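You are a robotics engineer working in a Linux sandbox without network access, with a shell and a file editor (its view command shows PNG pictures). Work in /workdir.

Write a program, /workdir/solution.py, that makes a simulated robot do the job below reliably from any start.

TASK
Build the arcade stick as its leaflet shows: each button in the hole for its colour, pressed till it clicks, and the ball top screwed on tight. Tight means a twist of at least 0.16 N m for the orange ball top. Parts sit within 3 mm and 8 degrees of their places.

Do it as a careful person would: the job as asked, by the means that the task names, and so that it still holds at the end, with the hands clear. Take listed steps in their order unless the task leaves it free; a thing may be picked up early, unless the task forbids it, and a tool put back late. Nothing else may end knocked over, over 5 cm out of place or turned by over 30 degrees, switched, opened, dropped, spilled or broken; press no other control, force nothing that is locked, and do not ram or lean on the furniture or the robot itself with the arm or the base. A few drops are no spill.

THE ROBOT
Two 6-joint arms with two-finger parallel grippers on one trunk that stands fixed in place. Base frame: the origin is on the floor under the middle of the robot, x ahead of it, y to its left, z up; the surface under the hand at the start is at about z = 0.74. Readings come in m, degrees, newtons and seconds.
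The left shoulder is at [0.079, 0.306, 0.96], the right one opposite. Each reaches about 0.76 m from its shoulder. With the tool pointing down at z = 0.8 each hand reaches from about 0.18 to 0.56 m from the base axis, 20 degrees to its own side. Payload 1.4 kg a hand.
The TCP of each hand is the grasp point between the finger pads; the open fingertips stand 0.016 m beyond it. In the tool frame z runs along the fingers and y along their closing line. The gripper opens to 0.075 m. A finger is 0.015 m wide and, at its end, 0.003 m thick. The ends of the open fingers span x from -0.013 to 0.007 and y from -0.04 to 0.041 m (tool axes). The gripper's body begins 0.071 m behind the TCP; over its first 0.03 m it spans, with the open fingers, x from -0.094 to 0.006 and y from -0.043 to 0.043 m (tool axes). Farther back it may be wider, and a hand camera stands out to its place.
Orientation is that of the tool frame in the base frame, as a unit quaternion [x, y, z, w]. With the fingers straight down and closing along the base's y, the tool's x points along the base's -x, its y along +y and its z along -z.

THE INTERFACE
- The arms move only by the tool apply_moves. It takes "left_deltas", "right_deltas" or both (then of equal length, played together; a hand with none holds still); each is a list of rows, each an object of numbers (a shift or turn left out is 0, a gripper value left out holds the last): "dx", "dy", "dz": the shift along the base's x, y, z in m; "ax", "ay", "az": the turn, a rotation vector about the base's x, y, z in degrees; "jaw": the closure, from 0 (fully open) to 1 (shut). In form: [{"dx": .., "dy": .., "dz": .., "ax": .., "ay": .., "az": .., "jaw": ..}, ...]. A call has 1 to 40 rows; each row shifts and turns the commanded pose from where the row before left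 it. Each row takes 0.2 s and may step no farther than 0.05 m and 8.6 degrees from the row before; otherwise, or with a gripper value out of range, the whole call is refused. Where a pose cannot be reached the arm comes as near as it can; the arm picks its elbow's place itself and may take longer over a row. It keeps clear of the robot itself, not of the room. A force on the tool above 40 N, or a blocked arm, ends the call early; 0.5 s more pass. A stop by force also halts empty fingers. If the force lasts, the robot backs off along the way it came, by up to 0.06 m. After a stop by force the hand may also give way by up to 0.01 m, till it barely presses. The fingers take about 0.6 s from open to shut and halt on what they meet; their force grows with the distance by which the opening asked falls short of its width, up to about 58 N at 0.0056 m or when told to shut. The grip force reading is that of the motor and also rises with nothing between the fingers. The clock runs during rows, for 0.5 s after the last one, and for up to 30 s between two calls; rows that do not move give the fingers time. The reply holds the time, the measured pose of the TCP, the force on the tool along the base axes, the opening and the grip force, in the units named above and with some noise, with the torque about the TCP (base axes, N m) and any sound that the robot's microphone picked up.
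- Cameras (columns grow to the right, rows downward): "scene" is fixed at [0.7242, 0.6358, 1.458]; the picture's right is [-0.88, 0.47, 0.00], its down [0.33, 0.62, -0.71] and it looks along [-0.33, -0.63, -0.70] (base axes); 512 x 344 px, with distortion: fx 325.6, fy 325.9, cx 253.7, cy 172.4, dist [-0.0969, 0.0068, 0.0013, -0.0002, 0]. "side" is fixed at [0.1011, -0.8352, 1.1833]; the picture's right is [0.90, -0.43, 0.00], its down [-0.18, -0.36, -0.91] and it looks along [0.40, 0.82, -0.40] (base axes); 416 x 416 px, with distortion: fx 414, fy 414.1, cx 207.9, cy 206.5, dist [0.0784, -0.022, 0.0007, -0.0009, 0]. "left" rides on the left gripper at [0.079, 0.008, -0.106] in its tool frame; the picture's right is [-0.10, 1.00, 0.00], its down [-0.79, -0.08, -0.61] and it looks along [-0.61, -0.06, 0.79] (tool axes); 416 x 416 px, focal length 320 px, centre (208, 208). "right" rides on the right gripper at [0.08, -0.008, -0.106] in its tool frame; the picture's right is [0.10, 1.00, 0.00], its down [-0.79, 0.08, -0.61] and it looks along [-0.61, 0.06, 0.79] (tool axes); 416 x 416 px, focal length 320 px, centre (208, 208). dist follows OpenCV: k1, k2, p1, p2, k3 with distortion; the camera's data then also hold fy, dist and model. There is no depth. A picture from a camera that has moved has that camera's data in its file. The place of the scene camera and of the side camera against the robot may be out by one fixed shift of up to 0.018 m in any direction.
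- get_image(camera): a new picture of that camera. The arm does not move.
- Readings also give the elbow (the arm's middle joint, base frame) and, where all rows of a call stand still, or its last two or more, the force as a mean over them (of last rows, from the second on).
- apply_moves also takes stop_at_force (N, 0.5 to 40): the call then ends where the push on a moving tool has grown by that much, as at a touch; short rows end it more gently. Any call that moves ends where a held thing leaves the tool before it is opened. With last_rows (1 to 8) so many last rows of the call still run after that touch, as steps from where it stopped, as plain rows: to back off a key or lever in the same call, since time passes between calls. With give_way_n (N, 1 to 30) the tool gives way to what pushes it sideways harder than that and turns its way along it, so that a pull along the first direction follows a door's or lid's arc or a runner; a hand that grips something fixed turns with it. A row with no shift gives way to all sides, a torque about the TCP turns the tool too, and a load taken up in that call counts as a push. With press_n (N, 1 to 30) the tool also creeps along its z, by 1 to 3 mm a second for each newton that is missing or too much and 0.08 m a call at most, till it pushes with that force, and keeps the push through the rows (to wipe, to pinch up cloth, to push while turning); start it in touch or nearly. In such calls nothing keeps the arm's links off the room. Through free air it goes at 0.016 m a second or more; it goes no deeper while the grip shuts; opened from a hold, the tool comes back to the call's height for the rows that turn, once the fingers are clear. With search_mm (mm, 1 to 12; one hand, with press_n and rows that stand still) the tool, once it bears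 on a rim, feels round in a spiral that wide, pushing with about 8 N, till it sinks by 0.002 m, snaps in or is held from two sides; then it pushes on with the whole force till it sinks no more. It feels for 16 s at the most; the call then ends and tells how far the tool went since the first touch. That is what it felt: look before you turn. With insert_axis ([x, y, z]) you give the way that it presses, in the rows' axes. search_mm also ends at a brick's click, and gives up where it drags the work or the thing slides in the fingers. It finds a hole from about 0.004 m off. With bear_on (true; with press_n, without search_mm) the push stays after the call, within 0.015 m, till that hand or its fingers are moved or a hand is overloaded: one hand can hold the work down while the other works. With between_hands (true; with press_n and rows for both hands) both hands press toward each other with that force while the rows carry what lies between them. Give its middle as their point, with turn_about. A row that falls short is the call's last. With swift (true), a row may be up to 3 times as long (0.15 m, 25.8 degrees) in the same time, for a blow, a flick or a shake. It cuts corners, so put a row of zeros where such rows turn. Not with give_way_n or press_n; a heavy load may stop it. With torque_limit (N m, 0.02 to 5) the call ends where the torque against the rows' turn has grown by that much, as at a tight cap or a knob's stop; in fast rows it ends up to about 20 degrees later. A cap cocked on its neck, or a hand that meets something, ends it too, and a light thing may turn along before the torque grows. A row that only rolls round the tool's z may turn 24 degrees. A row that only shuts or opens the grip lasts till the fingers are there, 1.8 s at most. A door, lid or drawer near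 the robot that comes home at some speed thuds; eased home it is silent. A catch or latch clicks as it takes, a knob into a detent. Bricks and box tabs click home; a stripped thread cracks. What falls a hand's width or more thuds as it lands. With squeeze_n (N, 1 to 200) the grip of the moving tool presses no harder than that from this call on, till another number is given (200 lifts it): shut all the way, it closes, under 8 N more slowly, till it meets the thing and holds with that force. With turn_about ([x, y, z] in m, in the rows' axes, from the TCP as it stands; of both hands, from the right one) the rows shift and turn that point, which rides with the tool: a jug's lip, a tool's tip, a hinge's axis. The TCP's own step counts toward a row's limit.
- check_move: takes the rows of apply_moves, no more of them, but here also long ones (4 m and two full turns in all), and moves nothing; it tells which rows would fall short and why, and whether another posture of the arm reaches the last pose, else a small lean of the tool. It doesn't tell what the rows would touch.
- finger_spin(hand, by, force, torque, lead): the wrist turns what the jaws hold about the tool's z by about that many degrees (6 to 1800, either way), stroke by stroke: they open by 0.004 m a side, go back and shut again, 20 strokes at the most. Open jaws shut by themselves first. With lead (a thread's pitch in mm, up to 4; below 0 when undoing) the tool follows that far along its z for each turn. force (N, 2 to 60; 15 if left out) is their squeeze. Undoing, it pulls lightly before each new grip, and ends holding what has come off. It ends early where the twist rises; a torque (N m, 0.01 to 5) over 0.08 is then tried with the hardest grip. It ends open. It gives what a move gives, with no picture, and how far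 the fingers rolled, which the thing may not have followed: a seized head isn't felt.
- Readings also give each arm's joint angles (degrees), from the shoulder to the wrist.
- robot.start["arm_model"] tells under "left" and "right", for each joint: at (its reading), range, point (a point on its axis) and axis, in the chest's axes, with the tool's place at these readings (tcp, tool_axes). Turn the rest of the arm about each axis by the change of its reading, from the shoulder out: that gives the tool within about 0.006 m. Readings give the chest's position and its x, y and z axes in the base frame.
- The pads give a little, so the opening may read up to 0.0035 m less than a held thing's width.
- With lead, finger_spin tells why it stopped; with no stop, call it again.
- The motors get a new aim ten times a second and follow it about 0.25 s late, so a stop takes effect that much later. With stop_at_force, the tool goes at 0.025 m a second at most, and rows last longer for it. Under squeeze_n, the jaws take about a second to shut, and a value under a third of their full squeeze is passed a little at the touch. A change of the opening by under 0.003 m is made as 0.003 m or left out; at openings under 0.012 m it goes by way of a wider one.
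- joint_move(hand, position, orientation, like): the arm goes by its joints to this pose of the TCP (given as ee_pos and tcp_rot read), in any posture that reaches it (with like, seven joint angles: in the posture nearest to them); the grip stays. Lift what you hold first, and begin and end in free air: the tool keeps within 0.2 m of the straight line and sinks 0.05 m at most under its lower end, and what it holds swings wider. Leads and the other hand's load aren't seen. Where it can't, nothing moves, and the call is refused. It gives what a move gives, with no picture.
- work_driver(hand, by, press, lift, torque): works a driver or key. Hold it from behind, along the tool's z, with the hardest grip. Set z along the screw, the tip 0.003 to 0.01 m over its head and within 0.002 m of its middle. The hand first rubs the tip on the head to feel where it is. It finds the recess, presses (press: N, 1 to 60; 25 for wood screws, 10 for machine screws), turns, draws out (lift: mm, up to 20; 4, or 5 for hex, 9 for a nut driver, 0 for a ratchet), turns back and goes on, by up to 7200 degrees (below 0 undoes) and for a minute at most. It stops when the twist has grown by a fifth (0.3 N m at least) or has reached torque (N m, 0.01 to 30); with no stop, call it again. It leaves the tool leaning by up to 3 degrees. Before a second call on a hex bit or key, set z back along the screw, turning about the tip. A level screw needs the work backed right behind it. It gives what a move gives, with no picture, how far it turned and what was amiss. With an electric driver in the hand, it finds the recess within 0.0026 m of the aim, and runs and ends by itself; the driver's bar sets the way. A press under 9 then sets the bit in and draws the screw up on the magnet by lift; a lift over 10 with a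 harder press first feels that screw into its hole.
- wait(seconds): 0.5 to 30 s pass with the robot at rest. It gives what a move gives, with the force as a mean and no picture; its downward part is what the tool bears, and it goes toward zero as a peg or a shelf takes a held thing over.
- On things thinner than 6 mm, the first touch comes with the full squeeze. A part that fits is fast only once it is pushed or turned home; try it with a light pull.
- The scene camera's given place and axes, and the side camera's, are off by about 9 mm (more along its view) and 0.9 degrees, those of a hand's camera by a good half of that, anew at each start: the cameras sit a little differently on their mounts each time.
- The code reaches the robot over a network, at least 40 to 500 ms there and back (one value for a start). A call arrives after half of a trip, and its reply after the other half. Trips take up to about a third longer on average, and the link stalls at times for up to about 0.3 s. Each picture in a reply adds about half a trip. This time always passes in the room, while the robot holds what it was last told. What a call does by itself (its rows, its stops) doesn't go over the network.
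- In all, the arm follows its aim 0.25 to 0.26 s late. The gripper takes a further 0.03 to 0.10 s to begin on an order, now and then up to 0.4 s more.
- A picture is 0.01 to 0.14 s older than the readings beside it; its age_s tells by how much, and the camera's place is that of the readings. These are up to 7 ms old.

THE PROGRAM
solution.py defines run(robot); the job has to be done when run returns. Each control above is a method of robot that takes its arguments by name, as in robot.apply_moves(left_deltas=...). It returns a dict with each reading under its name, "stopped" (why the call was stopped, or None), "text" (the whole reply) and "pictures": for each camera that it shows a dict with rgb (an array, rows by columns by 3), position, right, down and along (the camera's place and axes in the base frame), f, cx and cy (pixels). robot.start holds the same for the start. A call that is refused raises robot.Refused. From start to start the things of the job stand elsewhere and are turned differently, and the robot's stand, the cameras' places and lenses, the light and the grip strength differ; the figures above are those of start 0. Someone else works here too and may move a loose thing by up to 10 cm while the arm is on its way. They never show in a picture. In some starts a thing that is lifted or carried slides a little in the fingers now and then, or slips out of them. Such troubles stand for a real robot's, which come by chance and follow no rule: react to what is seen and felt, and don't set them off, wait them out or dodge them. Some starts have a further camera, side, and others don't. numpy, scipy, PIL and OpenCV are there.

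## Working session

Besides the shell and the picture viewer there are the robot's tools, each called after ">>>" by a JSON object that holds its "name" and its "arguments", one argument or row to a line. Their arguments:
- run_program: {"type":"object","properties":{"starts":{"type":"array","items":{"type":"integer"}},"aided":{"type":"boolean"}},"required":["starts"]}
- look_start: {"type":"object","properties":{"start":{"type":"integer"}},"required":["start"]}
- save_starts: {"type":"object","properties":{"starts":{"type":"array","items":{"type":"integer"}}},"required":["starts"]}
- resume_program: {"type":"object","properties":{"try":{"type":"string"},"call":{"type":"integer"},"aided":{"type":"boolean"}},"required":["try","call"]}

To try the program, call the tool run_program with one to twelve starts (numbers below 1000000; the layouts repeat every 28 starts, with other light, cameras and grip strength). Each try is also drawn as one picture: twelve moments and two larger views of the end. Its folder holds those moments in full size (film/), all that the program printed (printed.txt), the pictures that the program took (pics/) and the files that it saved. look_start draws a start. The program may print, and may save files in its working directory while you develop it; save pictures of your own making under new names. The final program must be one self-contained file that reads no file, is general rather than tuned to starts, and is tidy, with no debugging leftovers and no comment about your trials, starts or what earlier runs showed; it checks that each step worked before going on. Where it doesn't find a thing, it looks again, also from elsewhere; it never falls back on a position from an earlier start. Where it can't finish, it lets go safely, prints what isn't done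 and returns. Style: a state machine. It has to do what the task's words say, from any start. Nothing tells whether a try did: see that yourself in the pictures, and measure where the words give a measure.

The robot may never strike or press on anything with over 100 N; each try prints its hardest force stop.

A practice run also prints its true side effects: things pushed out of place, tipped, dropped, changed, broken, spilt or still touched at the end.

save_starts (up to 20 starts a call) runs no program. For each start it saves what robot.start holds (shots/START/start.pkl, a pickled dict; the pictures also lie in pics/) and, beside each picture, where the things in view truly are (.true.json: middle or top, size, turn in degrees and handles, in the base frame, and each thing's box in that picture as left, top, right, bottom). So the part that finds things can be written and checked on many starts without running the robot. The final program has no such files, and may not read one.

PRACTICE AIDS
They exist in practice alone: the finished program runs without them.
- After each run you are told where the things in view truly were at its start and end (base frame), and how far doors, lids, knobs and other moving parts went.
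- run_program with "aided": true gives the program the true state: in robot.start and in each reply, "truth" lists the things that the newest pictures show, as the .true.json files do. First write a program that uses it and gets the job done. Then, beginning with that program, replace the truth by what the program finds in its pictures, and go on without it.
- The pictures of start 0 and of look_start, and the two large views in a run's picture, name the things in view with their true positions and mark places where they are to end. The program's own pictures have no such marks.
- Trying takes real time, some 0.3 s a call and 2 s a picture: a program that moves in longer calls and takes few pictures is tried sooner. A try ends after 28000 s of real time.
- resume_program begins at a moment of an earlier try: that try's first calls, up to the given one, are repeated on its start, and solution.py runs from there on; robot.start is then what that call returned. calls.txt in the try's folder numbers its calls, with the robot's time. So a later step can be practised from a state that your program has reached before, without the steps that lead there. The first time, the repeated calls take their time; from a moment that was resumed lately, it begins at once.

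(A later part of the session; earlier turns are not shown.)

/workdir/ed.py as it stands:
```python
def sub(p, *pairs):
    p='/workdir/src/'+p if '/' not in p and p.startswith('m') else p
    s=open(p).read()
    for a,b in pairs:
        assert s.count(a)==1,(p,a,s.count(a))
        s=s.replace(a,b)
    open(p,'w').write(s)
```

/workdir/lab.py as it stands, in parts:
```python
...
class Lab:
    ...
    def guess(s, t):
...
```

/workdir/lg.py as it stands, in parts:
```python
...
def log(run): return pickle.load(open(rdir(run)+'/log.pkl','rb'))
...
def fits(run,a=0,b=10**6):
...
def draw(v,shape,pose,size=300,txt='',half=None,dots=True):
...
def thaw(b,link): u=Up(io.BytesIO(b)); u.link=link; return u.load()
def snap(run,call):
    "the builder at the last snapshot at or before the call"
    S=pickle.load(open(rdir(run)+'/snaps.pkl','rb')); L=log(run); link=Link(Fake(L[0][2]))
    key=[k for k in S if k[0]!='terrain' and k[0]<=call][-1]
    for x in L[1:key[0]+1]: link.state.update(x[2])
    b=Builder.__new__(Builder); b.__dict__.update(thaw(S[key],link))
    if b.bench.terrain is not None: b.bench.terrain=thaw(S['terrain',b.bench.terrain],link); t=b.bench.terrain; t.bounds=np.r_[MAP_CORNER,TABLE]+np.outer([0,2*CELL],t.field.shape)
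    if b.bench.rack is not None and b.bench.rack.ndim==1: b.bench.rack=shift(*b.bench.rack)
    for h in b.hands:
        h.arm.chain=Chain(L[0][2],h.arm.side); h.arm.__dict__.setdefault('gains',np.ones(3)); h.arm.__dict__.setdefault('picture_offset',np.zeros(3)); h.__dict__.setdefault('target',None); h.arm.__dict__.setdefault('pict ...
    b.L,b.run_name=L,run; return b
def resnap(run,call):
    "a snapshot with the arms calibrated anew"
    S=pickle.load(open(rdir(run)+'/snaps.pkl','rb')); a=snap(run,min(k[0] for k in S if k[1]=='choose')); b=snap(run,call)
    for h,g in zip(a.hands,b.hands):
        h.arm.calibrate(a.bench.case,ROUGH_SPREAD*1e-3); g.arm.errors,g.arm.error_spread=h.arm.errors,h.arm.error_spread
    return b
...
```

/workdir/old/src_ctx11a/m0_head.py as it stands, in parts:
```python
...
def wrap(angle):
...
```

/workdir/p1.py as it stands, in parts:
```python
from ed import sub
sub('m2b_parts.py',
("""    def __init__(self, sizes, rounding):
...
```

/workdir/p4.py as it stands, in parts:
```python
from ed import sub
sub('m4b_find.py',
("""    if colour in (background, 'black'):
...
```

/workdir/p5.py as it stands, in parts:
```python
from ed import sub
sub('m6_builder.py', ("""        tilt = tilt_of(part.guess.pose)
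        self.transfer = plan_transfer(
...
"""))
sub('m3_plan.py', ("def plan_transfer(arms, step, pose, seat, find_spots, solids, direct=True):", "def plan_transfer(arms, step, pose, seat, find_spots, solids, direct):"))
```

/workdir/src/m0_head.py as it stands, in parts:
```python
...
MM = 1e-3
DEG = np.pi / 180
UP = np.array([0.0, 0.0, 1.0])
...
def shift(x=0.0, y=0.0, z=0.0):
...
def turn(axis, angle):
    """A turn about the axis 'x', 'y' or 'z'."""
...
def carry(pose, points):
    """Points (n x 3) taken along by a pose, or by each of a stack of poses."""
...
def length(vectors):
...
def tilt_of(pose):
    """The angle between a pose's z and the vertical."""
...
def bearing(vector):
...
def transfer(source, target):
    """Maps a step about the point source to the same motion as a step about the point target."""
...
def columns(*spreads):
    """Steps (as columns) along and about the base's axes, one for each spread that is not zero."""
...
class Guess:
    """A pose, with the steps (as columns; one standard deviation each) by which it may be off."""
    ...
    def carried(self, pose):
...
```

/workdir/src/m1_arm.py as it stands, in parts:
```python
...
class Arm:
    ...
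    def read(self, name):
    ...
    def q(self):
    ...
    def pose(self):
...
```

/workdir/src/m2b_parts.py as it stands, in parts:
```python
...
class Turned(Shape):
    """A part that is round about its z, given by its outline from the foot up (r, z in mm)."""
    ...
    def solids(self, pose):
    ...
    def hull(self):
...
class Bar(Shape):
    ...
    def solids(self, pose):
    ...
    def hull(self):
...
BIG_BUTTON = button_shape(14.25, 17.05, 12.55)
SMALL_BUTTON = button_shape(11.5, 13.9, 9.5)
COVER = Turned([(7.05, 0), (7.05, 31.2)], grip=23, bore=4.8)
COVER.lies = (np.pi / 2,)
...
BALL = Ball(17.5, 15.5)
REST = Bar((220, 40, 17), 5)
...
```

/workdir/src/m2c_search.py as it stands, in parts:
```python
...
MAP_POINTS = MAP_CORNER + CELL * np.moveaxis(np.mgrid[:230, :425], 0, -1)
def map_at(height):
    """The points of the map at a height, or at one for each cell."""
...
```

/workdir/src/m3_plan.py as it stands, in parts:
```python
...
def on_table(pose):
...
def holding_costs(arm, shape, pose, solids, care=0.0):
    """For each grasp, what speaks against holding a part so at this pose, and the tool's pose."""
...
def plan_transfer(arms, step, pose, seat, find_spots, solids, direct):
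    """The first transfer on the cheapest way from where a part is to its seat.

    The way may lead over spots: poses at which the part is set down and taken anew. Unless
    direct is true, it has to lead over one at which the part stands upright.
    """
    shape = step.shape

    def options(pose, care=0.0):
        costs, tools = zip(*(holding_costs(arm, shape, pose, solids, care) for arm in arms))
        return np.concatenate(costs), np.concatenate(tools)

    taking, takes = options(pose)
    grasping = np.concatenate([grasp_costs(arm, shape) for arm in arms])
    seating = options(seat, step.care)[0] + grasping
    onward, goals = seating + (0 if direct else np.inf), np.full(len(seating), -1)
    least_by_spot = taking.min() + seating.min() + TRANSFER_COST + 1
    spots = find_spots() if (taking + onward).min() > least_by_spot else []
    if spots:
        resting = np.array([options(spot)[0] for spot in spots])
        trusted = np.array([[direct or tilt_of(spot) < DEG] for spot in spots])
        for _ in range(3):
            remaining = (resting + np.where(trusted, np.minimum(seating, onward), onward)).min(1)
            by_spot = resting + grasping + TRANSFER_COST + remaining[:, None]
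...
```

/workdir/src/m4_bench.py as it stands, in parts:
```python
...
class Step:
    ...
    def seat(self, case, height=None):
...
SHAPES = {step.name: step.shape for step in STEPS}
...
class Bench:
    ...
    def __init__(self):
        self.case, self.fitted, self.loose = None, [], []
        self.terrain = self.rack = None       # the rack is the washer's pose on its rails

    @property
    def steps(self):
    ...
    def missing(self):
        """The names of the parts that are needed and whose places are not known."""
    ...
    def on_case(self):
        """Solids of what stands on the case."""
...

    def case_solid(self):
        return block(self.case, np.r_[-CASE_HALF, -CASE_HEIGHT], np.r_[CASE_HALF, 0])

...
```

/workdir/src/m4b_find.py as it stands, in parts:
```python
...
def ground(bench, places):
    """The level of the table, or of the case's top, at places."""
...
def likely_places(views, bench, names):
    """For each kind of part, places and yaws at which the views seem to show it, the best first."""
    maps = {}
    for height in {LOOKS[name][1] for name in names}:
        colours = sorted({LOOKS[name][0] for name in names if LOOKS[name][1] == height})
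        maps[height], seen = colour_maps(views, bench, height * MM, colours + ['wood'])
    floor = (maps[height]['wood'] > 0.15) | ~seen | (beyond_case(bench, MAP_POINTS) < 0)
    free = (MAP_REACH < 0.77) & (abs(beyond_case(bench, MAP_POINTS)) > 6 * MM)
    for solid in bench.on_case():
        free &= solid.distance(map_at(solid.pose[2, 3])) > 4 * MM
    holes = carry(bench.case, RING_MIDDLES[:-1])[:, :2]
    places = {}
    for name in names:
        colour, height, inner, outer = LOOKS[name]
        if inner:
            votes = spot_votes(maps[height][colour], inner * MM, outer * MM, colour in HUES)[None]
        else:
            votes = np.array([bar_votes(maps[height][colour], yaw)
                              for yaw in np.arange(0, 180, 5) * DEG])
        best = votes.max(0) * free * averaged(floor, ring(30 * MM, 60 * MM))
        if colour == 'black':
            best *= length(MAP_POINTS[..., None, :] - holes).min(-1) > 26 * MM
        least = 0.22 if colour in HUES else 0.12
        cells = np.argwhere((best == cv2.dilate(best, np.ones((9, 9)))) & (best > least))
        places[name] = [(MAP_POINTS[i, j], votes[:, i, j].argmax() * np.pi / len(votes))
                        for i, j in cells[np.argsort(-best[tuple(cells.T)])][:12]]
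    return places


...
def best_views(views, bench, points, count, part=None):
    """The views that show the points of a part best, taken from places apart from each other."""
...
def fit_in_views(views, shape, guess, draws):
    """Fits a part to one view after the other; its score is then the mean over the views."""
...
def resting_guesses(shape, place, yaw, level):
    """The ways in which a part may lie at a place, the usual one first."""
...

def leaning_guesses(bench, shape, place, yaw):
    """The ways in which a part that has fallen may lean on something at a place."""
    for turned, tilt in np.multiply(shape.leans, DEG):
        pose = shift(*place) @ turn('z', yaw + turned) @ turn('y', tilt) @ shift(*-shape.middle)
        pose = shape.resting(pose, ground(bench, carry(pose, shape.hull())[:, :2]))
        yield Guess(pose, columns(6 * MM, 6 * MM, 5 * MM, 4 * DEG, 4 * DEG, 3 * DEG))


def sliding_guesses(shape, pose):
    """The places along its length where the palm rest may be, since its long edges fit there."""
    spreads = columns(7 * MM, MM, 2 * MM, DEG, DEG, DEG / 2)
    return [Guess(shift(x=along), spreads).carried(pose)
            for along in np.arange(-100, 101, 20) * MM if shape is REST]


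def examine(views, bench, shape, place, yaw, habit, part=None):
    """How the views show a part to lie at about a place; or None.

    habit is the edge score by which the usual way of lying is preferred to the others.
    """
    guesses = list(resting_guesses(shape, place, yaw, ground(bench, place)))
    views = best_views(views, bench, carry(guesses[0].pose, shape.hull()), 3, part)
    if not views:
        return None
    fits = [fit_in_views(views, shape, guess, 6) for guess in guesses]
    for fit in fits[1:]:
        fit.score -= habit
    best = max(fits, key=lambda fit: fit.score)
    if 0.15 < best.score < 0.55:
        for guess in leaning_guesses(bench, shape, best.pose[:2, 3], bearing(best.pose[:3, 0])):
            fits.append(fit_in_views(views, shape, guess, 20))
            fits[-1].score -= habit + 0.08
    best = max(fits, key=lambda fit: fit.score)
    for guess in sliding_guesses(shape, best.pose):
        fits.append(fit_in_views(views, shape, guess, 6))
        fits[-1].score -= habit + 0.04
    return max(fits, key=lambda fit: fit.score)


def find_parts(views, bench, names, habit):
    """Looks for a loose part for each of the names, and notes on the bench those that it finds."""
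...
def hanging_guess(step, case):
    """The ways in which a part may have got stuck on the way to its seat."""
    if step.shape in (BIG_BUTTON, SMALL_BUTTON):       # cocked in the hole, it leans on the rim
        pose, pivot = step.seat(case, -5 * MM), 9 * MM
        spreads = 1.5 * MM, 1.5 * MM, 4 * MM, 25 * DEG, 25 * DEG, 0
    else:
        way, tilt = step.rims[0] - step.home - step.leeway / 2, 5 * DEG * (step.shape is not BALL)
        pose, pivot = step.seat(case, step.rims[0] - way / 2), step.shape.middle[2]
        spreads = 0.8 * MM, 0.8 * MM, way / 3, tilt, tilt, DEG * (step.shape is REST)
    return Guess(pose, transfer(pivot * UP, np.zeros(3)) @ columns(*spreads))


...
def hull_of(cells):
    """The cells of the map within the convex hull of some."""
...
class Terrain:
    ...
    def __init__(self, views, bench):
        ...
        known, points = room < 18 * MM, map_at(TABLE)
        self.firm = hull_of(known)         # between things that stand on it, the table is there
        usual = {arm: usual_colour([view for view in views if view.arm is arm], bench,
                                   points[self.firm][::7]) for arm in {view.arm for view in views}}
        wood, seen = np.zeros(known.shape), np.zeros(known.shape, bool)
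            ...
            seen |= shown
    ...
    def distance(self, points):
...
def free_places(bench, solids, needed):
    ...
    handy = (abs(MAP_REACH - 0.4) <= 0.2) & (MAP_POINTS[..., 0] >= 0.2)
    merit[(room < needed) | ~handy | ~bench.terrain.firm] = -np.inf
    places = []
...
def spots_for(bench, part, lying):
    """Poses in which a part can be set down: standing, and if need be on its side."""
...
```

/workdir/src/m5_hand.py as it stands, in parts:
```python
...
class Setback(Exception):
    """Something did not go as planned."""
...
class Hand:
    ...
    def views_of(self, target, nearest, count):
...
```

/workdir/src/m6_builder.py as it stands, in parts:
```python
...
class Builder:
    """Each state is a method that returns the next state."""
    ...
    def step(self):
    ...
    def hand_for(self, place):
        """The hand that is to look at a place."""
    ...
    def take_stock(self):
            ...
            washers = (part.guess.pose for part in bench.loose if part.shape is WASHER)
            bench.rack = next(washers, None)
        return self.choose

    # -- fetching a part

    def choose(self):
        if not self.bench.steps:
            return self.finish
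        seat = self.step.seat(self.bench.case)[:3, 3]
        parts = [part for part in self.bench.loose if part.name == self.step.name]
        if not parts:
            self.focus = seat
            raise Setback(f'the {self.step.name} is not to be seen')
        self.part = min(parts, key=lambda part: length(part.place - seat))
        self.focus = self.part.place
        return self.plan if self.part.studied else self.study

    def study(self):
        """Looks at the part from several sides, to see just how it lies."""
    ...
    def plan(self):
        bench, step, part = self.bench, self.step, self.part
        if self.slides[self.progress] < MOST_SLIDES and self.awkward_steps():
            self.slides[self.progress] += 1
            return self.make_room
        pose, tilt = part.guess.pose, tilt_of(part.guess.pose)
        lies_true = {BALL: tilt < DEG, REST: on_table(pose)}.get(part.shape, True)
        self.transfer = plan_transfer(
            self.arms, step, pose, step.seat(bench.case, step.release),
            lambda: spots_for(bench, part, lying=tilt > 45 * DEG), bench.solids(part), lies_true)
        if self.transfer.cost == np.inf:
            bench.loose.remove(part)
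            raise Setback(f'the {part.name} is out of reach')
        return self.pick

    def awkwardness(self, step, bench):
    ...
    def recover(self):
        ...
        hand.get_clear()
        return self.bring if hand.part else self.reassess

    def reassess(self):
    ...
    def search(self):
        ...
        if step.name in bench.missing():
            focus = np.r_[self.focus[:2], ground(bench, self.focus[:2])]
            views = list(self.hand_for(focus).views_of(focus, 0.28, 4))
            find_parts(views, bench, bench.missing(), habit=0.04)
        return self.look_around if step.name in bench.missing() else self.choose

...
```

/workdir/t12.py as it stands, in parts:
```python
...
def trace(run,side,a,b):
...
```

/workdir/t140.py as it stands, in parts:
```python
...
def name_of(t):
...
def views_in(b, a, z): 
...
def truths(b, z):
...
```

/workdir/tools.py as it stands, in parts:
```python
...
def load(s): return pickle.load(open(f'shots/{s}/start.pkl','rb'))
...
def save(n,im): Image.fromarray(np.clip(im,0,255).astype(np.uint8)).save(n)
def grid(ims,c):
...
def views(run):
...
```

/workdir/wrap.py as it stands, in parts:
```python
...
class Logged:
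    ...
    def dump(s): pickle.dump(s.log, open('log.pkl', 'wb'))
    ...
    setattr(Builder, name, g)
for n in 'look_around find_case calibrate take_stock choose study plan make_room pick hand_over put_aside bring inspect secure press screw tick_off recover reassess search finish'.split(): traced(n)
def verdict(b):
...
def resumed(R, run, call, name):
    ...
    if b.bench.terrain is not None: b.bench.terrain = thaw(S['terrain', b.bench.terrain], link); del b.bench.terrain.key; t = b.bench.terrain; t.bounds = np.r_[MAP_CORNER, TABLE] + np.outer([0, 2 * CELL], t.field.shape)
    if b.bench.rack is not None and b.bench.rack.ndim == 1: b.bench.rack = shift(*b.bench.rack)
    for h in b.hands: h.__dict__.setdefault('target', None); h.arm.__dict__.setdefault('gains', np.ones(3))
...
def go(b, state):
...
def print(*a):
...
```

View /workdir/v/a.png

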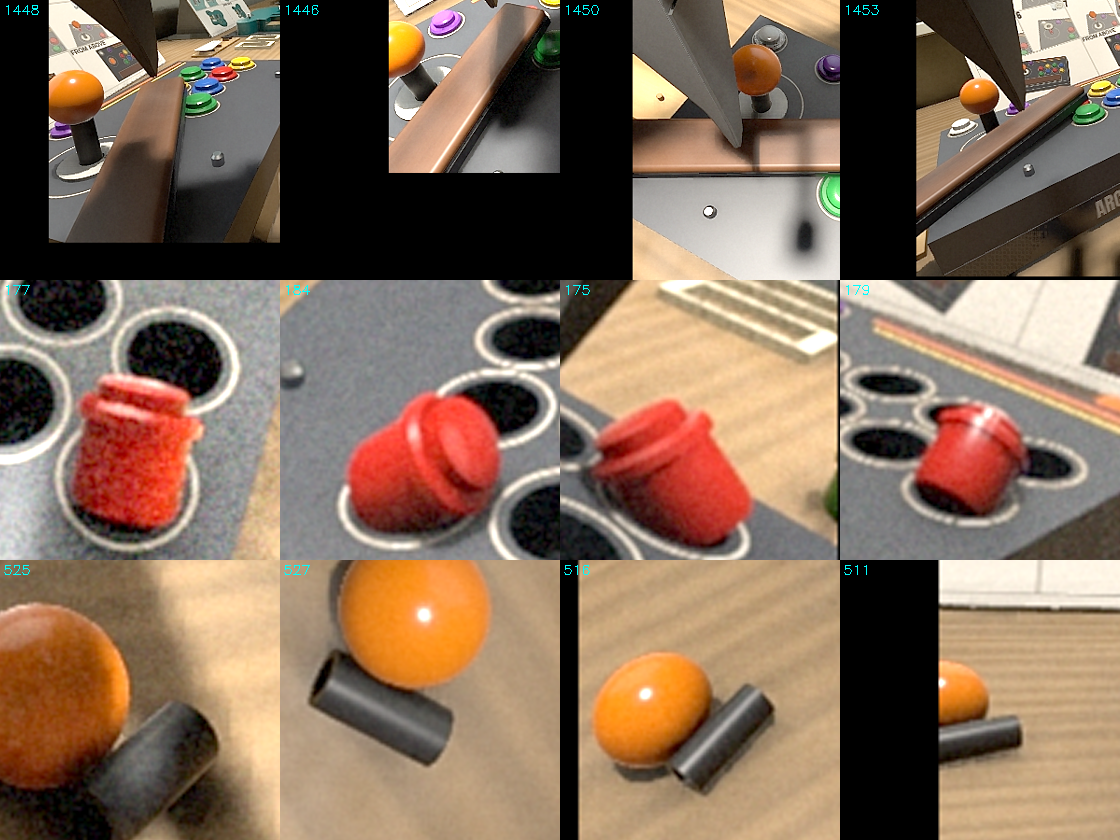

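```bash
cd /workdir && cat > t144.py <<'EOF'
from t140 import *
run = sys.argv[1]
for z in map(int, sys.argv[2:]):
    b = snap(run, z); part = b.part; pose = part.guess.pose; bench = b.bench
    t = [t for t in truths(b, z).values() if name_of(t) == part.name]
    print(z, part.name, 'est', carry(pose, (part.shape.height / 2 * UP)[None]), 'yaw %.0f tilt %.0f' % (bearing(pose[:3, 0]) / DEG, tilt_of(pose) / DEG), pose[:3, 2], [(x['centre'], x['yaw'], x['tilt']) for x in t])
    for arm in b.arms:
        c, _ = holding_costs(arm, part.shape, pose, bench.solids(part)); print('  ', arm.side, c.min(), np.isfinite(c).sum())
    print('   spots', len(spots_for(bench, part, False)))
EOF
OMP_NUM_THREADS=1 python3 t144.py 062_start282 1615 1642 1738 1765;  OMP_NUM_THREADS=1 python3 t144.py 062_start281 $(grep "out of reach" runs/062_start281/trace.txt | cut -d- -f1)
```

```text
1615 palm rest est [[0.439 0.11  0.804]] yaw 120 tilt 0 [0. 0. 1.] [([0.428, 0.123, 0.808], -63.0, 5)]
   left 2.2988445007975815 69
   right inf 0
   spots 0
1642 palm rest est [[0.43  0.124 0.804]] yaw 118 tilt 0 [0. 0. 1.] [([0.428, 0.123, 0.808], -63.0, 5)]
   left 0.19204958223985708 99
   right 10.900148670695609 5
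   spots 0
1738 palm rest est [[0.433 0.121 0.807]] yaw 117 tilt 4 [-0.014  0.075  0.997] [([0.428, 0.123, 0.808], -63.0, 5)]
   left 0.24208191311389057 96
   right 6.370787355965488 9
   spots 0
1765 palm rest est [[0.43  0.121 0.809]] yaw 117 tilt 5 [-0.     0.079  0.997] [([0.428, 0.123, 0.808], -63.0, 5)]
   left 0.2100285602538484 102
   right 5.691177477667029 11
   spots 0
527 shaft cover est [[0.506 0.141 0.747]] yaw 120 tilt 90 [-0.493  0.87   0.   ] [([0.513, 0.141, 0.747], 24.0, 90)]
   left inf 0
   right inf 0
   spots 12
672 shaft cover est [[0.507 0.14  0.747]] yaw 117 tilt 90 [-0.454  0.891  0.   ] [([0.513, 0.141, 0.747], 24.0, 90)]
   left inf 0
   right inf 0
   spots 11
819 shaft cover est [[0.507 0.14  0.747]] yaw 115 tilt 90 [-0.42   0.907  0.   ] [([0.513, 0.141, 0.747], 24.0, 90)]
   left inf 0
   right inf 0
   spots 11
986 shaft cover est [[0.507 0.141 0.747]] yaw 115 tilt 90 [-0.428  0.904  0.   ] [([0.513, 0.141, 0.747], 24.0, 90)]
   left inf 0
   right inf 0
   spots 11
```

```bash
cd /workdir && cat > p6.py <<'EOF'
from ed import sub
sub('m4_bench.py', ("""        self.terrain = self.rack = None       # the rack is the washer's pose on its rails
""", """        self.terrain = self.rack = None       # the rack is the washer's pose on its rails
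        self.firm = False                     # the map's cells at which the table is sure to be
"""))
sub('m4b_find.py',
("""        self.firm = hull_of(known)         # between things that stand on it, the table is there
""", """        bench.firm |= hull_of(known)       # between things that stand on it, the table is there
"""),
("points[self.firm][::7])", "points[bench.firm][::7])"),
("~bench.terrain.firm]", "~bench.firm]"),
("""    fits = [fit_in_views(views, shape, guess, 6) for guess in guesses]
    for fit in fits[1:]:
        fit.score -= habit
    best = max(fits, key=lambda fit: fit.score)
    if 0.15 < best.score < 0.55:
        for guess in leaning_guesses(bench, shape, best.pose[:2, 3], bearing(best.pose[:3, 0])):
            fits.append(fit_in_views(views, shape, guess, 20))
            fits[-1].score -= habit + 0.08
    best = max(fits, key=lambda fit: fit.score)
    for guess in sliding_guesses(shape, best.pose):
        fits.append(fit_in_views(views, shape, guess, 6))
        fits[-1].score -= habit + 0.04
    return max(fits, key=lambda fit: fit.score)
""", """    fits = []

    def best_with(guesses, draws, handicap):
        for guess in guesses:
            fit = fit_in_views(views, shape, guess, draws)
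            room = min(solid.distance(carry(fit.pose, shape.hull())).min()
                       for solid in bench.on_case())
            fit.score -= handicap + 0.2 * (room < -6 * MM)
            fits.append(fit)
        return max(fits, key=lambda fit: fit.score)

    best_with(guesses[:1], 6, 0)
    best = best_with(guesses[1:], 6, habit)
    if 0.15 < best.score < 0.55:
        best_with(leaning_guesses(bench, shape, best.pose), 20, habit + 0.08)
        best = best_with(cocked_guesses(bench, shape, place), 40, habit + 0.04)
    return best_with(sliding_guesses(shape, best.pose), 6, habit + 0.04)
"""),
("""def leaning_guesses(bench, shape, place, yaw):
    \"\"\"The ways in which a part that has fallen may lean on something at a place.\"\"\"
""", """def leaning_guesses(bench, shape, near):
    \"\"\"The ways in which a part that has fallen may lean on something, near a pose.\"\"\"
    place, yaw = near[:2, 3], bearing(near[:3, 0])
"""),
("""def sliding_guesses(shape, pose):
""", """def cocked_guesses(bench, shape, place):
    \"\"\"The ways in which a button that has fallen may stick in one of the holes near a place.\"\"\"
    doubt = columns(3 * MM, 3 * MM, 3 * MM, 12 * DEG, 12 * DEG, 0)
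    holes = [step.seat(bench.case, 0) for step in bench.steps if 'button' in step.name]
    for hole, yaw in itertools.product(holes, np.arange(0, 360, 60) * DEG):
        if shape in BUTTONS and length(hole[:2, 3] - place) < 28 * MM:
            pose = hole @ turn('z', yaw) @ shift(3 * MM, 0, 8 * MM) @ turn('y', 38 * DEG)
            yield Guess(shift(z=-14 * MM), transfer(14 * MM * UP, np.zeros(3)) @ doubt).carried(pose)


def sliding_guesses(shape, pose):
"""),
("    if step.shape in (BIG_BUTTON, SMALL_BUTTON):       # cocked", "    if step.shape in BUTTONS:          # cocked"))
sub('m2b_parts.py', ("""COVER = Turned([(7.05""", """BUTTONS = BIG_BUTTON, SMALL_BUTTON
COVER = Turned([(7.05"""))
EOF
python3 p6.py; grep -n "def transfer" -A8 src/m0_head.py; sed -i 's/^def snap(run,call):/def snap0(run,call):/' lg.py; cat >> /tmp/x <<'EOF'
EOF
python3 - <<'EOF'
s=open('/workdir/lg.py').read()
s=s.replace("def resnap(run,call):","""def snap(run,call):
    b=snap0(run,call); b.bench.__dict__.setdefault('firm', getattr(b.bench.terrain,'firm',False)); return b
def resnap(run,call):""")
open('/workdir/lg.py','w').write(s)
EOF
cat > t145.py <<'EOF'
"find_parts on logged views: t145 RUN a z name habit"
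from t140 import *
run, a, z, name = sys.argv[1], int(sys.argv[2]), int(sys.argv[3]), sys.argv[4]
b = snap(run, z); V = views_in(b, a, z); shape = SHAPES[name]
b.bench.loose = [q for q in b.bench.loose if q.name != name]; t0 = time.time()
find_parts(V, b.bench, [name] * b.bench.missing().count(name), float(sys.argv[5]))
print(run, a, '%.0fs' % (time.time() - t0), [(carry(q.guess.pose, 16.5 * MM * UP[None]).round(3), round(tilt_of(q.guess.pose) / DEG), round(q.guess.score, 2)) for q in b.bench.loose if q.name == name], [(t['centre'], t['tilt']) for t in truths(b, z).values() if name_of(t) == name])
EOF
export OMP_NUM_THREADS=1; python3 t145.py 062_start288 169 184 'red button' 0.04;  python3 t145.py 062_start288 185 262 'red button' 0.1; python3 t145.py 062_start288 1310 1330 'red button' 0.04; python3 t145.py 062_start282 301 320 'blue button' 0.04
```

```text
114:def transfer(source, target):
115-    """Maps a step about the point source to the same motion as a step about the point target."""
116-    matrix = np.eye(6)
117-    matrix[:3, 3:] = -cross_matrix(np.asarray(target) - source)
118-    return matrix
119-
120-
121-def columns(*spreads):
122-    """Steps (as columns) along and about the base's axes, one for each spread that is not zero."""
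062_start288 169 3s [] [([0.356, -0.381, 0.756], 0)]
062_start288 185 4s [(array([[ 0.356, -0.379,  0.756]]), 0, np.float64(0.67))] [([0.356, -0.381, 0.756], 0)]
062_start288 1310 5s [(array([[ 0.479, -0.086,  0.812]]), 0, np.float64(0.44))] [([0.487, -0.075, 0.791], 0)]
062_start282 301 5s [] [([0.496, -0.093, 0.824], 8)]
```

```bash
cd /workdir && cat > p7.py <<'EOF'
from ed import sub
sub('m4b_find.py',
("""            room = min(solid.distance(carry(fit.pose, shape.hull())).min()
                       for solid in bench.on_case())
            fit.score -= handicap + 0.2 * (room < -6 * MM)
""", """            fit.score -= handicap + 0.3 * bench.is_taken(shape.solids(fit.pose))
"""))
sub('m4_bench.py', ("""    def case_solid(self):
""", """    def is_taken(self, solids):
        \"\"\"Whether a fitted part reaches well into any of the solids.\"\"\"
        return any(solid.distance(carry(step.seat(self.case), step.shape.hull())).min() < -5 * MM
                   for step in self.fitted for solid in solids)

    def case_solid(self):
"""))
EOF
python3 p7.py; cat > t146.py <<'EOF'
from t140 import *
run, a, z, name = sys.argv[1], int(sys.argv[2]), int(sys.argv[3]), sys.argv[4]
b = snap(run, z); V = views_in(b, a, z); shape = SHAPES[name]; bench = b.bench
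bench.loose = [q for q in bench.loose if q.name != name]; ims = []
for place, yaw in likely_places(V, bench, [name])[name][:int(sys.argv[5])]:
    G = list(resting_guesses(shape, place, 0, ground(bench, place)))
    vs = best_views(V, bench, carry(G[0].pose, shape.hull()), 3)
    F = [fit_in_views(vs, shape, g, 6) for g in G] if vs else []
    print(place, [v.n for v in vs], ' '.join('%.2f' % f.score for f in F))
    F = [fit_in_views(vs, shape, g, 40) for g in cocked_guesses(bench, shape, place)] if vs else []
    print('   ', ' '.join('%.2f' % f.score for f in F))
    if F:
        f = max(F, key=lambda f: f.score); print(carry(f.pose, 16.5 * MM * UP[None]), tilt_of(f.pose) / DEG)
        ims += [draw(v, shape, f.pose, 240) for v in vs]
if ims: save('v/a.png', grid(ims, 6))
EOF
export OMP_NUM_THREADS=1; python3 t146.py 062_start288 169 184 'red button' 3; python3 t145.py 062_start288 1310 1330 'red button' 0.04
```

```text
[ 0.455 -0.2  ] [177, 184, 175] 0.16 0.25 0.24 0.17 0.12 0.06 0.14 0.15 0.16 0.15 0.13 0.19 0.06 0.17
    0.30 0.21 0.40 0.18 0.27 0.29
[[ 0.455 -0.196  0.806]] 43.18816380634539
062_start288 1310 5s [] [([0.487, -0.075, 0.791], 0)]
```

View /workdir/v/a.png

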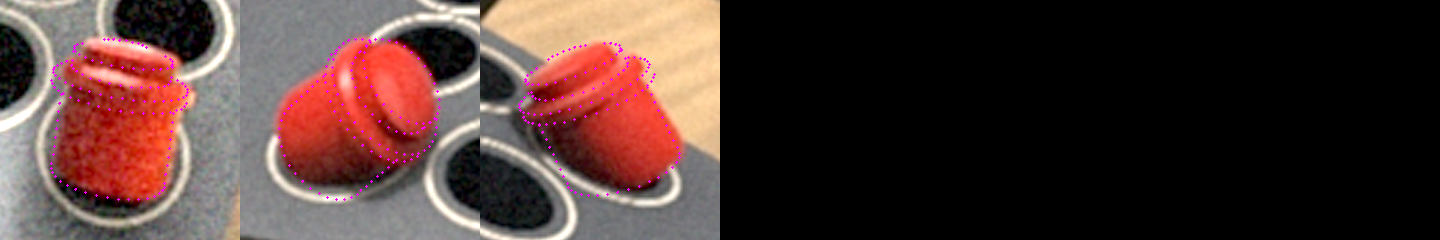

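```bash
cd /workdir && cat > t147.py <<'EOF'
"data set of searches for dropped parts: views, bench, truth"
from t140 import *
import copy
D = []
for d in sorted(glob.glob('runs/0[3-6]*')):
    try: P = open(d + '/printed.txt').read(); tr = open(d + '/trace.txt').read().split('\n')
    except: continue
    if not tr[0].startswith('0-') or int(d[5:8]) < 39: continue
    run = d[5:]; name = ''; lost = 0
    for l in tr:
        if '===' in l: name = l.split('===')[1].split('SETBACK')[0].strip()
        if 'SETBACK' in l and any(w in l for w in ('slipped', 'left the tool', 'dropped')): lost = 2
        if lost and ' search ' in l:
            a, z = map(int, l.split()[0].split('-'))
            if z - a < 8: continue
            lost -= 1; D.append((run, a + 1, z, name))
pickle.dump(D, open('t147.pkl', 'wb')); print(len(D), Counter(x[0][:3] for x in D), Counter(x[3] for x in D))
EOF
python3 t147.py; python3 - <<'EOF'
import pickle
L=pickle.load(open('/workdir/runs/062_start288/log.pkl','rb'))
print([ (i,len(x[2].get('truth') or [])) for i,x in enumerate(L[168:185],168)]); print(L[177][2]['truth'][:3])
EOF
```

```text
59 Counter({'062': 39, '048': 5, '044': 3, '045': 3, '051': 3, '052': 2, '059': 2, '060': 2}) Counter({'palm rest': 10, 'blue button': 7, 'shaft cover': 7, 'white button': 7, 'ball top': 6, 'red button': 6, 'yellow button': 5, 'dust washer': 5, 'purple button': 3, 'green button': 3})
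[(168, 16), (169, 16), (170, 16), (171, 16), (172, 16), (173, 16), (174, 16), (175, 16), (176, 16), (177, 16), (178, 16), (179, 16), (180, 16), (181, 16), (182, 16), (183, 16), (184, 16)]
[{'name': 'grey arcade stick case', 'centre': [0.465, -0.08, 0.789], 'size': [0.3, 0.2, 0.098], 'yaw': -90.0, 'tilt': 0, 'foot_top_z': [0.74, 0.838]}, {'name': 'black shaft cover', 'centre': [0.65, 0.166, 0.755], 'size': [0.014, 0.014, 0.031], 'yaw': -39.0, 'tilt': 0, 'foot_top_z': [0.74, 0.771]}, {'name': 'white dust washer', 'centre': [0.583, 0.175, 0.755], 'size': [0.042, 0.042, 0.002], 'yaw': -90.0, 'tilt': 0, 'foot_top_z': [0.754, 0.756]}]
```

```bash
cd /workdir && cat > t148.py <<'EOF'
"examine on the data set: score of the true candidate, and of the best false one"
from t140 import *
import multiprocessing as mp
def one(x):
    run, a, z, name = x
    try: b = snap(run, a); bench = b.bench; V = [v for v in views_in(b, a, z)]
    except Exception as e: return x, 'skip ' + str(e)[:40]
    shape = SHAPES[name]; V = V[-4:]
    T = {tuple(np.round(t['centre'], 2)): t for y in b.L[a:z + 1] for t in (y[2].get('truth') or []) if name_of(t) == name}.values()
    known = [q.place for q in bench.loose] + [s.seat(bench.case)[:3, 3] for s in bench.fitted if s.name == name]
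    T = [t for t in T if all(length((t['centre'] - k)[:2]) > 0.008 for k in known)]
    true, false, t0 = (0, 0, 0), 0, time.time()
    for place, yaw in likely_places(V, bench, [name])[name][:5]:
        if any(length(place - q.place[:2]) < 0.022 for q in bench.loose): continue
        f = examine(V, bench, shape, place, yaw, 0.04)
        if f is None: continue
        mid = carry(f.pose, shape.height / 2 * UP[None])[0]
        t = min(T, key=lambda t: length(t['centre'] - mid), default=None)
        if t and length(t['centre'] - mid) < 0.03:
            dt = abs(tilt_of(f.pose) / DEG - t['tilt']); dt = 0 if shape is BALL else min(dt, abs(180 - tilt_of(f.pose) / DEG - t['tilt'])) if shape.reversible else dt
            true = max(true, (f.score, length(t['centre'] - mid) * 1e3, dt))
        else: false = max(false, f.score)
    return x, (true, false, time.time() - t0, [(t['centre'][2], t['tilt']) for t in T])
if __name__ == '__main__':
    D = pickle.load(open('t147.pkl', 'rb'))
    with mp.Pool(2) as p: R = p.map(one, D, 1)
    pickle.dump(R, open(sys.argv[1], 'wb'))
    old = dict(pickle.load(open(sys.argv[2], 'rb'))) if len(sys.argv) > 2 else {}
    ok = lambda r: r[0][0] > max(0.38, r[1]) and r[0][1] < 5 and r[0][2] < 10
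    for x, r in R:
        if isinstance(r, str): print(x, r); continue
        if old and ok(r) == ok(old[x]) and abs(r[1] - old[x][1]) < 0.06 or not old and ok(r): continue
        print(x[0], x[1], x[3], '%.2f err %.1f/%.0f' % r[0], 'false %.2f' % r[1], '%.0fs' % r[2], r[3], ('| was %.2f err %.1f/%.0f' % old[x][0] + ' false %.2f' % old[x][1]) if old else '')
    G = [r for x, r in R if not isinstance(r, str)]
    print('ok', sum(map(ok, G)), 'of', len(G), 'mean true %.3f false %.3f time %.1f' % (np.mean([r[0][0] for r in G if r[0][0]]), np.mean([r[1] for r in G]), np.mean([r[2] for r in G])))
EOF
OMP_NUM_THREADS=1 python3 t148.py A0.pkl
```

```text
059_start266 731 palm rest 0.47 err 2.5/15 false 0.00 5s [(0.81, 16)] 
060_start277 570 palm rest 0.00 err 0.0/0 false 0.03 3s [(0.748, 0)] 
060_start277 590 palm rest 0.00 err 0.0/0 false 0.00 2s [(0.748, 0)] 
062_start281 507 shaft cover 0.48 err 5.6/0 false 0.00 1s [(0.747, 90)] 
062_start281 533 shaft cover 0.47 err 5.1/0 false 0.12 1s [(0.747, 90)] 
062_start282 301 blue button 0.00 err 0.0/0 false 0.05 1s [] 
062_start282 401 blue button 0.00 err 0.0/0 false 0.34 1s [] 
062_start282 1064 red button 0.63 err 8.6/0 false 0.00 1s [(0.756, 0)] 
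062_start282 1444 palm rest 0.00 err 0.0/0 false 0.53 3s [(0.808, 5)] 
062_start282 1473 palm rest 0.00 err 0.0/0 false 0.43 2s [(0.808, 5)] 
062_start283 119 white button 0.00 err 0.0/0 false 0.17 1s [(0.753, 84)] 
062_start283 220 white button 0.00 err 0.0/0 false 0.33 4s [(0.753, 84)] 
062_start285 119 white button 0.38 err 1.3/0 false 0.53 3s [(0.753, 83)] 
062_start285 144 white button 0.31 err 5.3/0 false 0.27 1s [(0.753, 83)] 
062_start286 193 yellow button 0.49 err 16.4/98 false 0.00 1s [(0.756, 180)] 
062_start288 169 red button 0.31 err 2.6/10 false 0.00 3s [(0.806, 53)] 
062_start288 404 red button 0.34 err 2.3/0 false 0.13 5s [(0.806, 53)] 
062_start288 1433 yellow button 0.15 err 24.7/180 false 0.00 1s [(0.791, 0), (0.756, 83)] 
062_start288 1489 yellow button 0.36 err 1.4/1 false 0.26 2s [(0.756, 83)] 
062_start288 2002 ball top 0.53 err 5.8/0 false 0.00 1s [(0.756, 140)] 
ok 39 of 59 mean true 0.580 false 0.122 time 1.9
```

```bash
cd /workdir && cp src/m4b_find.py /tmp/m4b_a.py && cat > p8.py <<'EOF'
from ed import sub
sub('m4b_find.py',
("""            fit = fit_in_views(views, shape, guess, draws)
            fit.score -= handicap""", """            fit = fit_in_views(views, shape, guess, draws)
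            if 0.28 < fit.score < 0.55:        # the first view may have led it astray
                again = fit_in_views(views[::-1], shape, Guess(fit.pose, guess.doubt), draws)
                fit = max(fit, again, key=lambda fit: fit.score)
            fit.score -= handicap"""))
EOF
python3 p8.py; OMP_NUM_THREADS=1 python3 t148.py A1.pkl A0.pkl; python3 - <<'EOF'
import pickle
A,B=(dict(pickle.load(open(f'/workdir/A{k}.pkl','rb'))) for k in (0,1))
for x in A:
    a,b=A[x],B[x]
    if abs(a[0][0]-b[0][0])>0.03: print(x,'%.2f %.1f/%.0f'%a[0],'-> %.2f %.1f/%.0f'%b[0])
EOF
```

```text
062_start288 1489 yellow button 0.36 err 1.4/1 false 0.35 2s [(0.756, 83)] | was 0.36 err 1.4/1 false 0.26
062_start288 2002 ball top 0.56 err 2.9/0 false 0.00 1s [(0.756, 140)] | was 0.53 err 5.8/0 false 0.00
062_start288 2226 palm rest 0.61 err 3.1/0 false 0.50 5s [(0.784, 15)] | was 0.61 err 3.1/0 false 0.00
ok 40 of 59 mean true 0.583 false 0.135 time 2.1
('059_start266', 731, 745, 'palm rest') 0.47 2.5/15 -> 0.54 5.6/16
('062_start288', 2002, 2018, 'ball top') 0.53 5.8/0 -> 0.56 2.9/0
```

```bash
cd /workdir && cp /tmp/m4b_a.py src/m4b_find.py && cat > p9.py <<'EOF'
from ed import sub
sub('m6_builder.py',
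("""            bench.rack = next(washers, None)
        return self.choose
""", """            bench.rack = next(washers, None)
        return self.hunt

    def hunt(self):
        \"\"\"While the next part is missing, has a close look at the places that have its colour.\"\"\"
        bench, name = self.bench, self.step.name
        places = likely_places(self.views, bench, [name])[name] if name in bench.missing() else []
        for place, _ in places[:4]:
            if name in bench.missing():
                self.look_for(place, 0.16)
        return self.choose

    def look_for(self, place, nearest):
        \"\"\"Looks for the missing parts round a place, from no nearer than that.\"\"\"
        place = np.r_[place[:2], ground(self.bench, place[:2])]
        views = list(self.hand_for(place).views_of(place, nearest, 4))
        find_parts(views, self.bench, self.bench.missing(), habit=0.04)
"""),
("""            focus = np.r_[self.focus[:2], ground(bench, self.focus[:2])]
            views = list(self.hand_for(focus).views_of(focus, 0.28, 4))
            find_parts(views, bench, bench.missing(), habit=0.04)
""", """            self.look_for(self.focus, 0.28)
"""),
("""        bench, step, part = self.bench, self.step, self.part
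        if self.slides""", """        if self.slides"""),
("""        pose, tilt = part.guess.pose, tilt_of(part.guess.pose)
        lies_true = {BALL: tilt < DEG, REST: on_table(pose)}.get(part.shape, True)
        self.transfer = plan_transfer(
            self.arms, step, pose, step.seat(bench.case, step.release),
            lambda: spots_for(bench, part, lying=tilt > 45 * DEG), bench.solids(part), lies_true)
        if self.transfer.cost == np.inf:
            bench.loose.remove(part)
            raise Setback(f'the {part.name} is out of reach')
        return self.pick
""", """        pose = self.part.guess.pose
        lies_true = {BALL: tilt_of(pose) < DEG, REST: on_table(pose)}.get(self.part.shape, True)
        self.transfer = self.transfer_of(self.part, lies_true)
        return self.pick if self.transfer.cost < np.inf else self.clear_way

    def transfer_of(self, part, direct):
        bench, pose = self.bench, part.guess.pose
        step = next(step for step in bench.steps if step.name == part.name)
        return plan_transfer(self.arms, step, pose, step.seat(bench.case, step.release),
                             lambda: spots_for(bench, part, lying=tilt_of(pose) > 45 * DEG),
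                             bench.solids(part), direct)

    def clear_way(self):
        \"\"\"Sets about moving another part, if one lies too close to the one that is wanted.\"\"\"
        for other in self.bench.loose:
            gap = min(solid.distance(carry(self.part.guess.pose, self.part.shape.hull())).min()
                      for solid in other.shape.solids(other.guess.pose))
            if other is not self.part and gap < 20 * MM:
                self.transfer = self.transfer_of(other, False)
                if self.transfer.spot is not None and self.transfer.cost < np.inf:
                    self.part = other
                    return self.pick
        self.bench.loose.remove(self.part)
        raise Setback(f'the {self.part.name} is out of reach')
"""),
("""        return self.bring if hand.part else self.reassess
""", """        if hand.part is None:
            return self.reassess
        return self.bring if hand.part.name == self.step.name else self.put_aside
"""))
sub('m3_plan.py', ("direct is true, it has to lead over one at which the part stands upright.", "direct is true, it leads over one at which the part stands upright, if there is any."),
("seating + (0 if direct else np.inf)", "seating + (0 if direct else 100)"))
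sub('m4b_find.py',
("""    for solid in bench.on_case():
        free &= solid.distance(map_at(solid.pose[2, 3])) > 4 * MM
""", """    for solid in bench.on_case():
        free &= solid.distance(map_at(solid.pose[2, 3])) > 4 * MM
    for part in bench.loose:
        free &= length(MAP_POINTS - part.place[:2]) > 12 * MM
"""))
EOF
python3 p9.py; python3 lint.py; sed -i "s/for n in 'look_around find_case calibrate take_stock choose/for n in 'look_around find_case calibrate take_stock hunt clear_way choose/" wrap.py; python3 - <<'EOF'
s=open('/workdir/wrap.py').read()
s=s.replace("    if b.bench.rack is not None and b.bench.rack.ndim == 1","    b.bench.__dict__.setdefault('firm', getattr(b.bench.terrain, 'firm', False))\n    if b.bench.rack is not None and b.bench.rack.ndim == 1")
open('/workdir/wrap.py','w').write(s)
EOF
cat > g8.py <<'EOF'
def main(R):
    run, call, name, state, steps = JOB
    b = resumed(R, run, call, name); last = b.progress + steps; choose = b.choose
    b.choose = lambda: None if b.progress >= last else choose()
    go(b, getattr(b, state)); return b
EOF
cat > rs.sh <<'EOF'
cd /workdir; (echo "JOB = '$1', $2, '$3', '$4', $5"; cat g8.py) > /tmp/g8.py; sh gb.sh /tmp/g8.py
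EOF
grep -n "choose\|recover" runs/062_start283/trace.txt | head -4; sh rs.sh 062_start283 212 choose look_around 1
```

```text
unused globals {'button_step', '_', 'run'}
unused attrs set()
unused methods set()
long [1855] trailing [] lines 2878 blank3 0
4:96-96 choose 0s  === white button 
10:112-115 recover 1s  
24:212-212 choose 0s  === white button SETBACK the white button is not to be seen
25:212-215 recover 4s  
```

>>> {"name": "resume_program", "arguments": {
  "try": "062_start283",
  "call": 212,
  "aided": true
}}

```text
start 283: the program crashed; ended at 674 s after 78 calls; force stops 0; side effects: none; picture: runs/063_start283/film.png
truly, at the start (base frame, m): grey arcade stick case middle [0.465, -0.111, 0.789], turned -87.0 degrees; black shaft cover middle [0.392, 0.258, 0.755], turned -46.0 degrees; white dust washer middle [0.58, 0.165, 0.755], turned -91.0 degrees; wooden palm rest middle [0.424, 0.346, 0.748], turned 157.0 degrees; red arcade button middle [0.562, -0.352, 0.756], turned -134.0 degrees; yellow arcade button middle [0.309, -0.05, 0.756], turned -178.0 degrees; green arcade button middle [0.383, -0.392, 0.756], turned 171.0 degrees; blue arcade button middle [0.248, -0.11, 0.756], turned 20.0 degrees; green arcade button middle [0.682, 0.251, 0.756], turned 10.0 degrees; blue arcade button middle [0.304, -0.175, 0.756], turned -168.0 degrees; red arcade button middle [0.426, -0.317, 0.756], turned 73.0 degrees; yellow arcade button middle [0.661, 0.105, 0.756], turned 85.0 degrees; small white arcade button middle [0.623, -0.194, 0.756], turned -52.0 degrees; small purple arcade button middle [0.209, 0.091, 0.756], turned -44.0 degrees; orange ball top middle [0.352, 0.128, 0.756], turned -116.0 degrees; black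 pickup middle [0.43, -0.54, 0.757], turned -90.0 degrees
truly, at the end (base frame, m): grey arcade stick case middle [0.465, -0.111, 0.789], turned -87.0 degrees; black shaft cover middle [0.392, 0.258, 0.755], turned -46.0 degrees; white dust washer middle [0.58, 0.165, 0.755], turned -91.0 degrees; wooden palm rest middle [0.424, 0.346, 0.748], turned 157.0 degrees; red arcade button middle [0.562, -0.352, 0.756], turned -134.0 degrees; yellow arcade button middle [0.309, -0.05, 0.756], turned -178.0 degrees; green arcade button middle [0.383, -0.392, 0.756], turned 171.0 degrees; blue arcade button middle [0.248, -0.11, 0.756], turned 20.0 degrees; green arcade button middle [0.682, 0.251, 0.756], turned 10.0 degrees; blue arcade button middle [0.304, -0.175, 0.756], turned -168.0 degrees; red arcade button middle [0.426, -0.317, 0.756], turned 73.0 degrees; yellow arcade button middle [0.661, 0.105, 0.756], turned 85.0 degrees; small white arcade button middle [0.587, -0.164, 0.753], turned -124.0 degrees; small purple arcade button middle [0.209, 0.091, 0.756], turned -44.0 degrees; orange ball top middle [0.352, 0.128, 0.756], turned -116.0 degrees; lever parts board middle [0.552, 0.166, 0.747], turned -91.0 degrees
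Traceback (most recent call last):
  File "solution.py", line 2967, in run
    b = main(R)
  File "solution.py", line 2992, in main
    go(b, getattr(b, state)); return b
    ~~^^^^^^^^^^^^^^^^^^^^^^
  File "solution.py", line 2983, in go
    b.look_around = once; b.run()
                          ~~~~~^^
  File "solution.py", line 2503, in run
    state = self.attempt(state)
  File "solution.py", line 2507, in attempt
    return state()
  File "solution.py", line 2941, in g
    SNAPS[n0, name] = freeze(d); s.bench.terrain = tr
                      ~~~~~~^^^
  File "solution.py", line 2903, in freeze
    def freeze(o): f = io.BytesIO(); Pk(f).dump(o); return f.getvalue()
                                     ~~~~~~~~~~^^^
AttributeError: Can't get local object 'main.<locals>.<lambda>'
```

```bash
cd /workdir && cat > g8.py <<'EOF'
def main(R):
    run, call, name, state, steps = JOB
    b = resumed(R, run, call, name); last = b.progress + steps; choose = Builder.choose
    Builder.choose = lambda s: None if s.progress >= last else choose(s)
    go(b, getattr(b, state)); return b
EOF
cat src/m*.py | sed -n 1855p; sh rs.sh 062_start283 212 choose look_around 1
```

```text
            yield Guess(shift(z=-14 * MM), transfer(14 * MM * UP, np.zeros(3)) @ doubt).carried(pose)
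```

>>> {"name": "resume_program", "arguments": {
  "try": "062_start283",
  "call": 212,
  "aided": true
}}

```text
start 283: the program ran to its end; ended at 1676 s after 424 calls; force stops 0; side effects: none; picture: runs/064_start283/film.png
truly, at the start (base frame, m): grey arcade stick case middle [0.465, -0.111, 0.789], turned -87.0 degrees; black shaft cover middle [0.392, 0.258, 0.755], turned -46.0 degrees; white dust washer middle [0.58, 0.165, 0.755], turned -91.0 degrees; wooden palm rest middle [0.424, 0.346, 0.748], turned 157.0 degrees; red arcade button middle [0.562, -0.352, 0.756], turned -134.0 degrees; yellow arcade button middle [0.309, -0.05, 0.756], turned -178.0 degrees; green arcade button middle [0.383, -0.392, 0.756], turned 171.0 degrees; blue arcade button middle [0.248, -0.11, 0.756], turned 20.0 degrees; green arcade button middle [0.682, 0.251, 0.756], turned 10.0 degrees; blue arcade button middle [0.304, -0.175, 0.756], turned -168.0 degrees; red arcade button middle [0.426, -0.317, 0.756], turned 73.0 degrees; yellow arcade button middle [0.661, 0.105, 0.756], turned 85.0 degrees; small white arcade button middle [0.623, -0.194, 0.756], turned -52.0 degrees; small purple arcade button middle [0.209, 0.091, 0.756], turned -44.0 degrees; orange ball top middle [0.352, 0.128, 0.756], turned -116.0 degrees; black pickup middle [0.43, -0.54, 0.757], turned -90.0 degrees
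truly, at the end (base frame, m): grey arcade stick case middle [0.445, -0.123, 0.789], turned -79.0 degrees; black shaft cover middle [0.392, 0.258, 0.755], turned -46.0 degrees; white dust washer middle [0.58, 0.165, 0.755], turned -91.0 degrees; wooden palm rest middle [0.424, 0.346, 0.748], turned 157.0 degrees; red arcade button middle [0.562, -0.352, 0.756], turned -134.0 degrees; yellow arcade button middle [0.309, -0.05, 0.756], turned -178.0 degrees; green arcade button middle [0.383, -0.392, 0.756], turned 171.0 degrees; blue arcade button middle [0.248, -0.11, 0.756], turned 20.0 degrees; green arcade button middle [0.682, 0.251, 0.756], turned 10.0 degrees; blue arcade button middle [0.304, -0.175, 0.756], turned -168.0 degrees; red arcade button middle [0.426, -0.317, 0.756], turned 73.0 degrees; yellow arcade button middle [0.661, 0.105, 0.756], turned 85.0 degrees; small white arcade button middle [0.496, 0.015, 0.791], turned 117.0 degrees; small purple arcade button middle [0.209, 0.091, 0.756], turned -44.0 degrees; orange ball top middle [0.352, 0.128, 0.756], turned -116.0 degrees; lever parts board middle [0.552, 0.166, 0.747], turned -91.0 degrees
Setback: the white button is not to be seen.
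Setback: the white button is not where it was seen.
calls 634 clock 1675 real 399 MB [251] setbacks {0: 3} off: ['purple button 333/0', 'red button 210/0', 'yellow button 207/0', 'green button 231/0', 'blue button 201/0', 'green button 276/0', 'blue button 145/0', 'red button 125/0', 'yellow button 242/0', 'shaft cover 295/0', 'dust washer 240/0', 'ball top 200/0', 'palm rest 489/0']; worst of the rest 1.1 []
```

```bash
cd /workdir && grep -v colour $(ls -d runs/* | tail -1)/trace.txt | cut -c1-150 | head -40
```

```text
212-270 look_around 28s  
270-275 find_case 4s  
275-290 calibrate 12s  
290-327 hunt 44s 0.15/2.6 0.19/3.5 0.24/1.9 0.17/2.4 0.16/3.2 0.21/3.8 
327-327 choose 0s  === white button SETBACK the white button is not to be seen
327-330 recover 1s  
330-332 reassess 2s  
332-348 search 15s 0.23/4.7 0.24/5.3 0.30/5.0 0.29/3.7 0.07/4.1 0.18/5.1 
348-406 look_around 29s  
406-411 find_case 4s  
411-426 calibrate 12s  
426-455 hunt 42s 0.72/2.2 0.38/1.5 0.69/2.6 0.60/3.2 0.51/1.9 0.68/1.9 
455-455 choose 0s  === white button 
455-459 study 6s 0.64/3.3 0.23/2.7 0.63/1.5 0.27/1.1 0.68/1.3 0.22/2.2 SETBACK the white button is not where it was seen
459-462 recover 1s  
462-464 reassess 2s  
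464-471 search 5s 0.62/1.6 0.65/1.9 0.46/1.9 0.64/4.0 0.45/2.4 0.62/2.7 
471-528 look_around 28s  
528-533 find_case 4s  
533-549 calibrate 13s  
549-559 hunt 16s 0.49/3.0 0.14/0.5 0.16/3.3 0.31/2.1 0.12/3.1 0.07/1.8 
559-559 choose 0s  === white button 
559-563 study 4s 0.38/1.7 0.42/1.3 0.61/1.2 0.14/1.3 0.66/1.1 0.67/0.6 
563-563 plan 0s  right cost 5.7 lean 25 direct
563-589 make_room 20s  
589-589 plan 0s  right cost 5.7 lean 25 direct
589-589 plan 5s  right cost 31.4 lean 17 spot
589-598 pick 6s 0.58/0.5 
598-605 hand_over 7s 0.62/1.0 0.64/0.9 0.66/1.2 
605-605 choose 0s  === white button 
605-609 study 4s 0.28/2.3 0.34/1.6 0.32/3.6 0.48/1.2 0.32/3.7 0.22/1.4 
609-609 plan 5s  left cost 11.7 lean 53 direct
609-620 pick 8s 0.75/1.1 0.76/1.4 0.62/0.8 
620-629 bring 7s 0.53/0.9 0.52/0.6 0.52/0.6 
629-630 inspect 1s 0.72/0.7 0.69/2.0 
630-634 press 3s  
```

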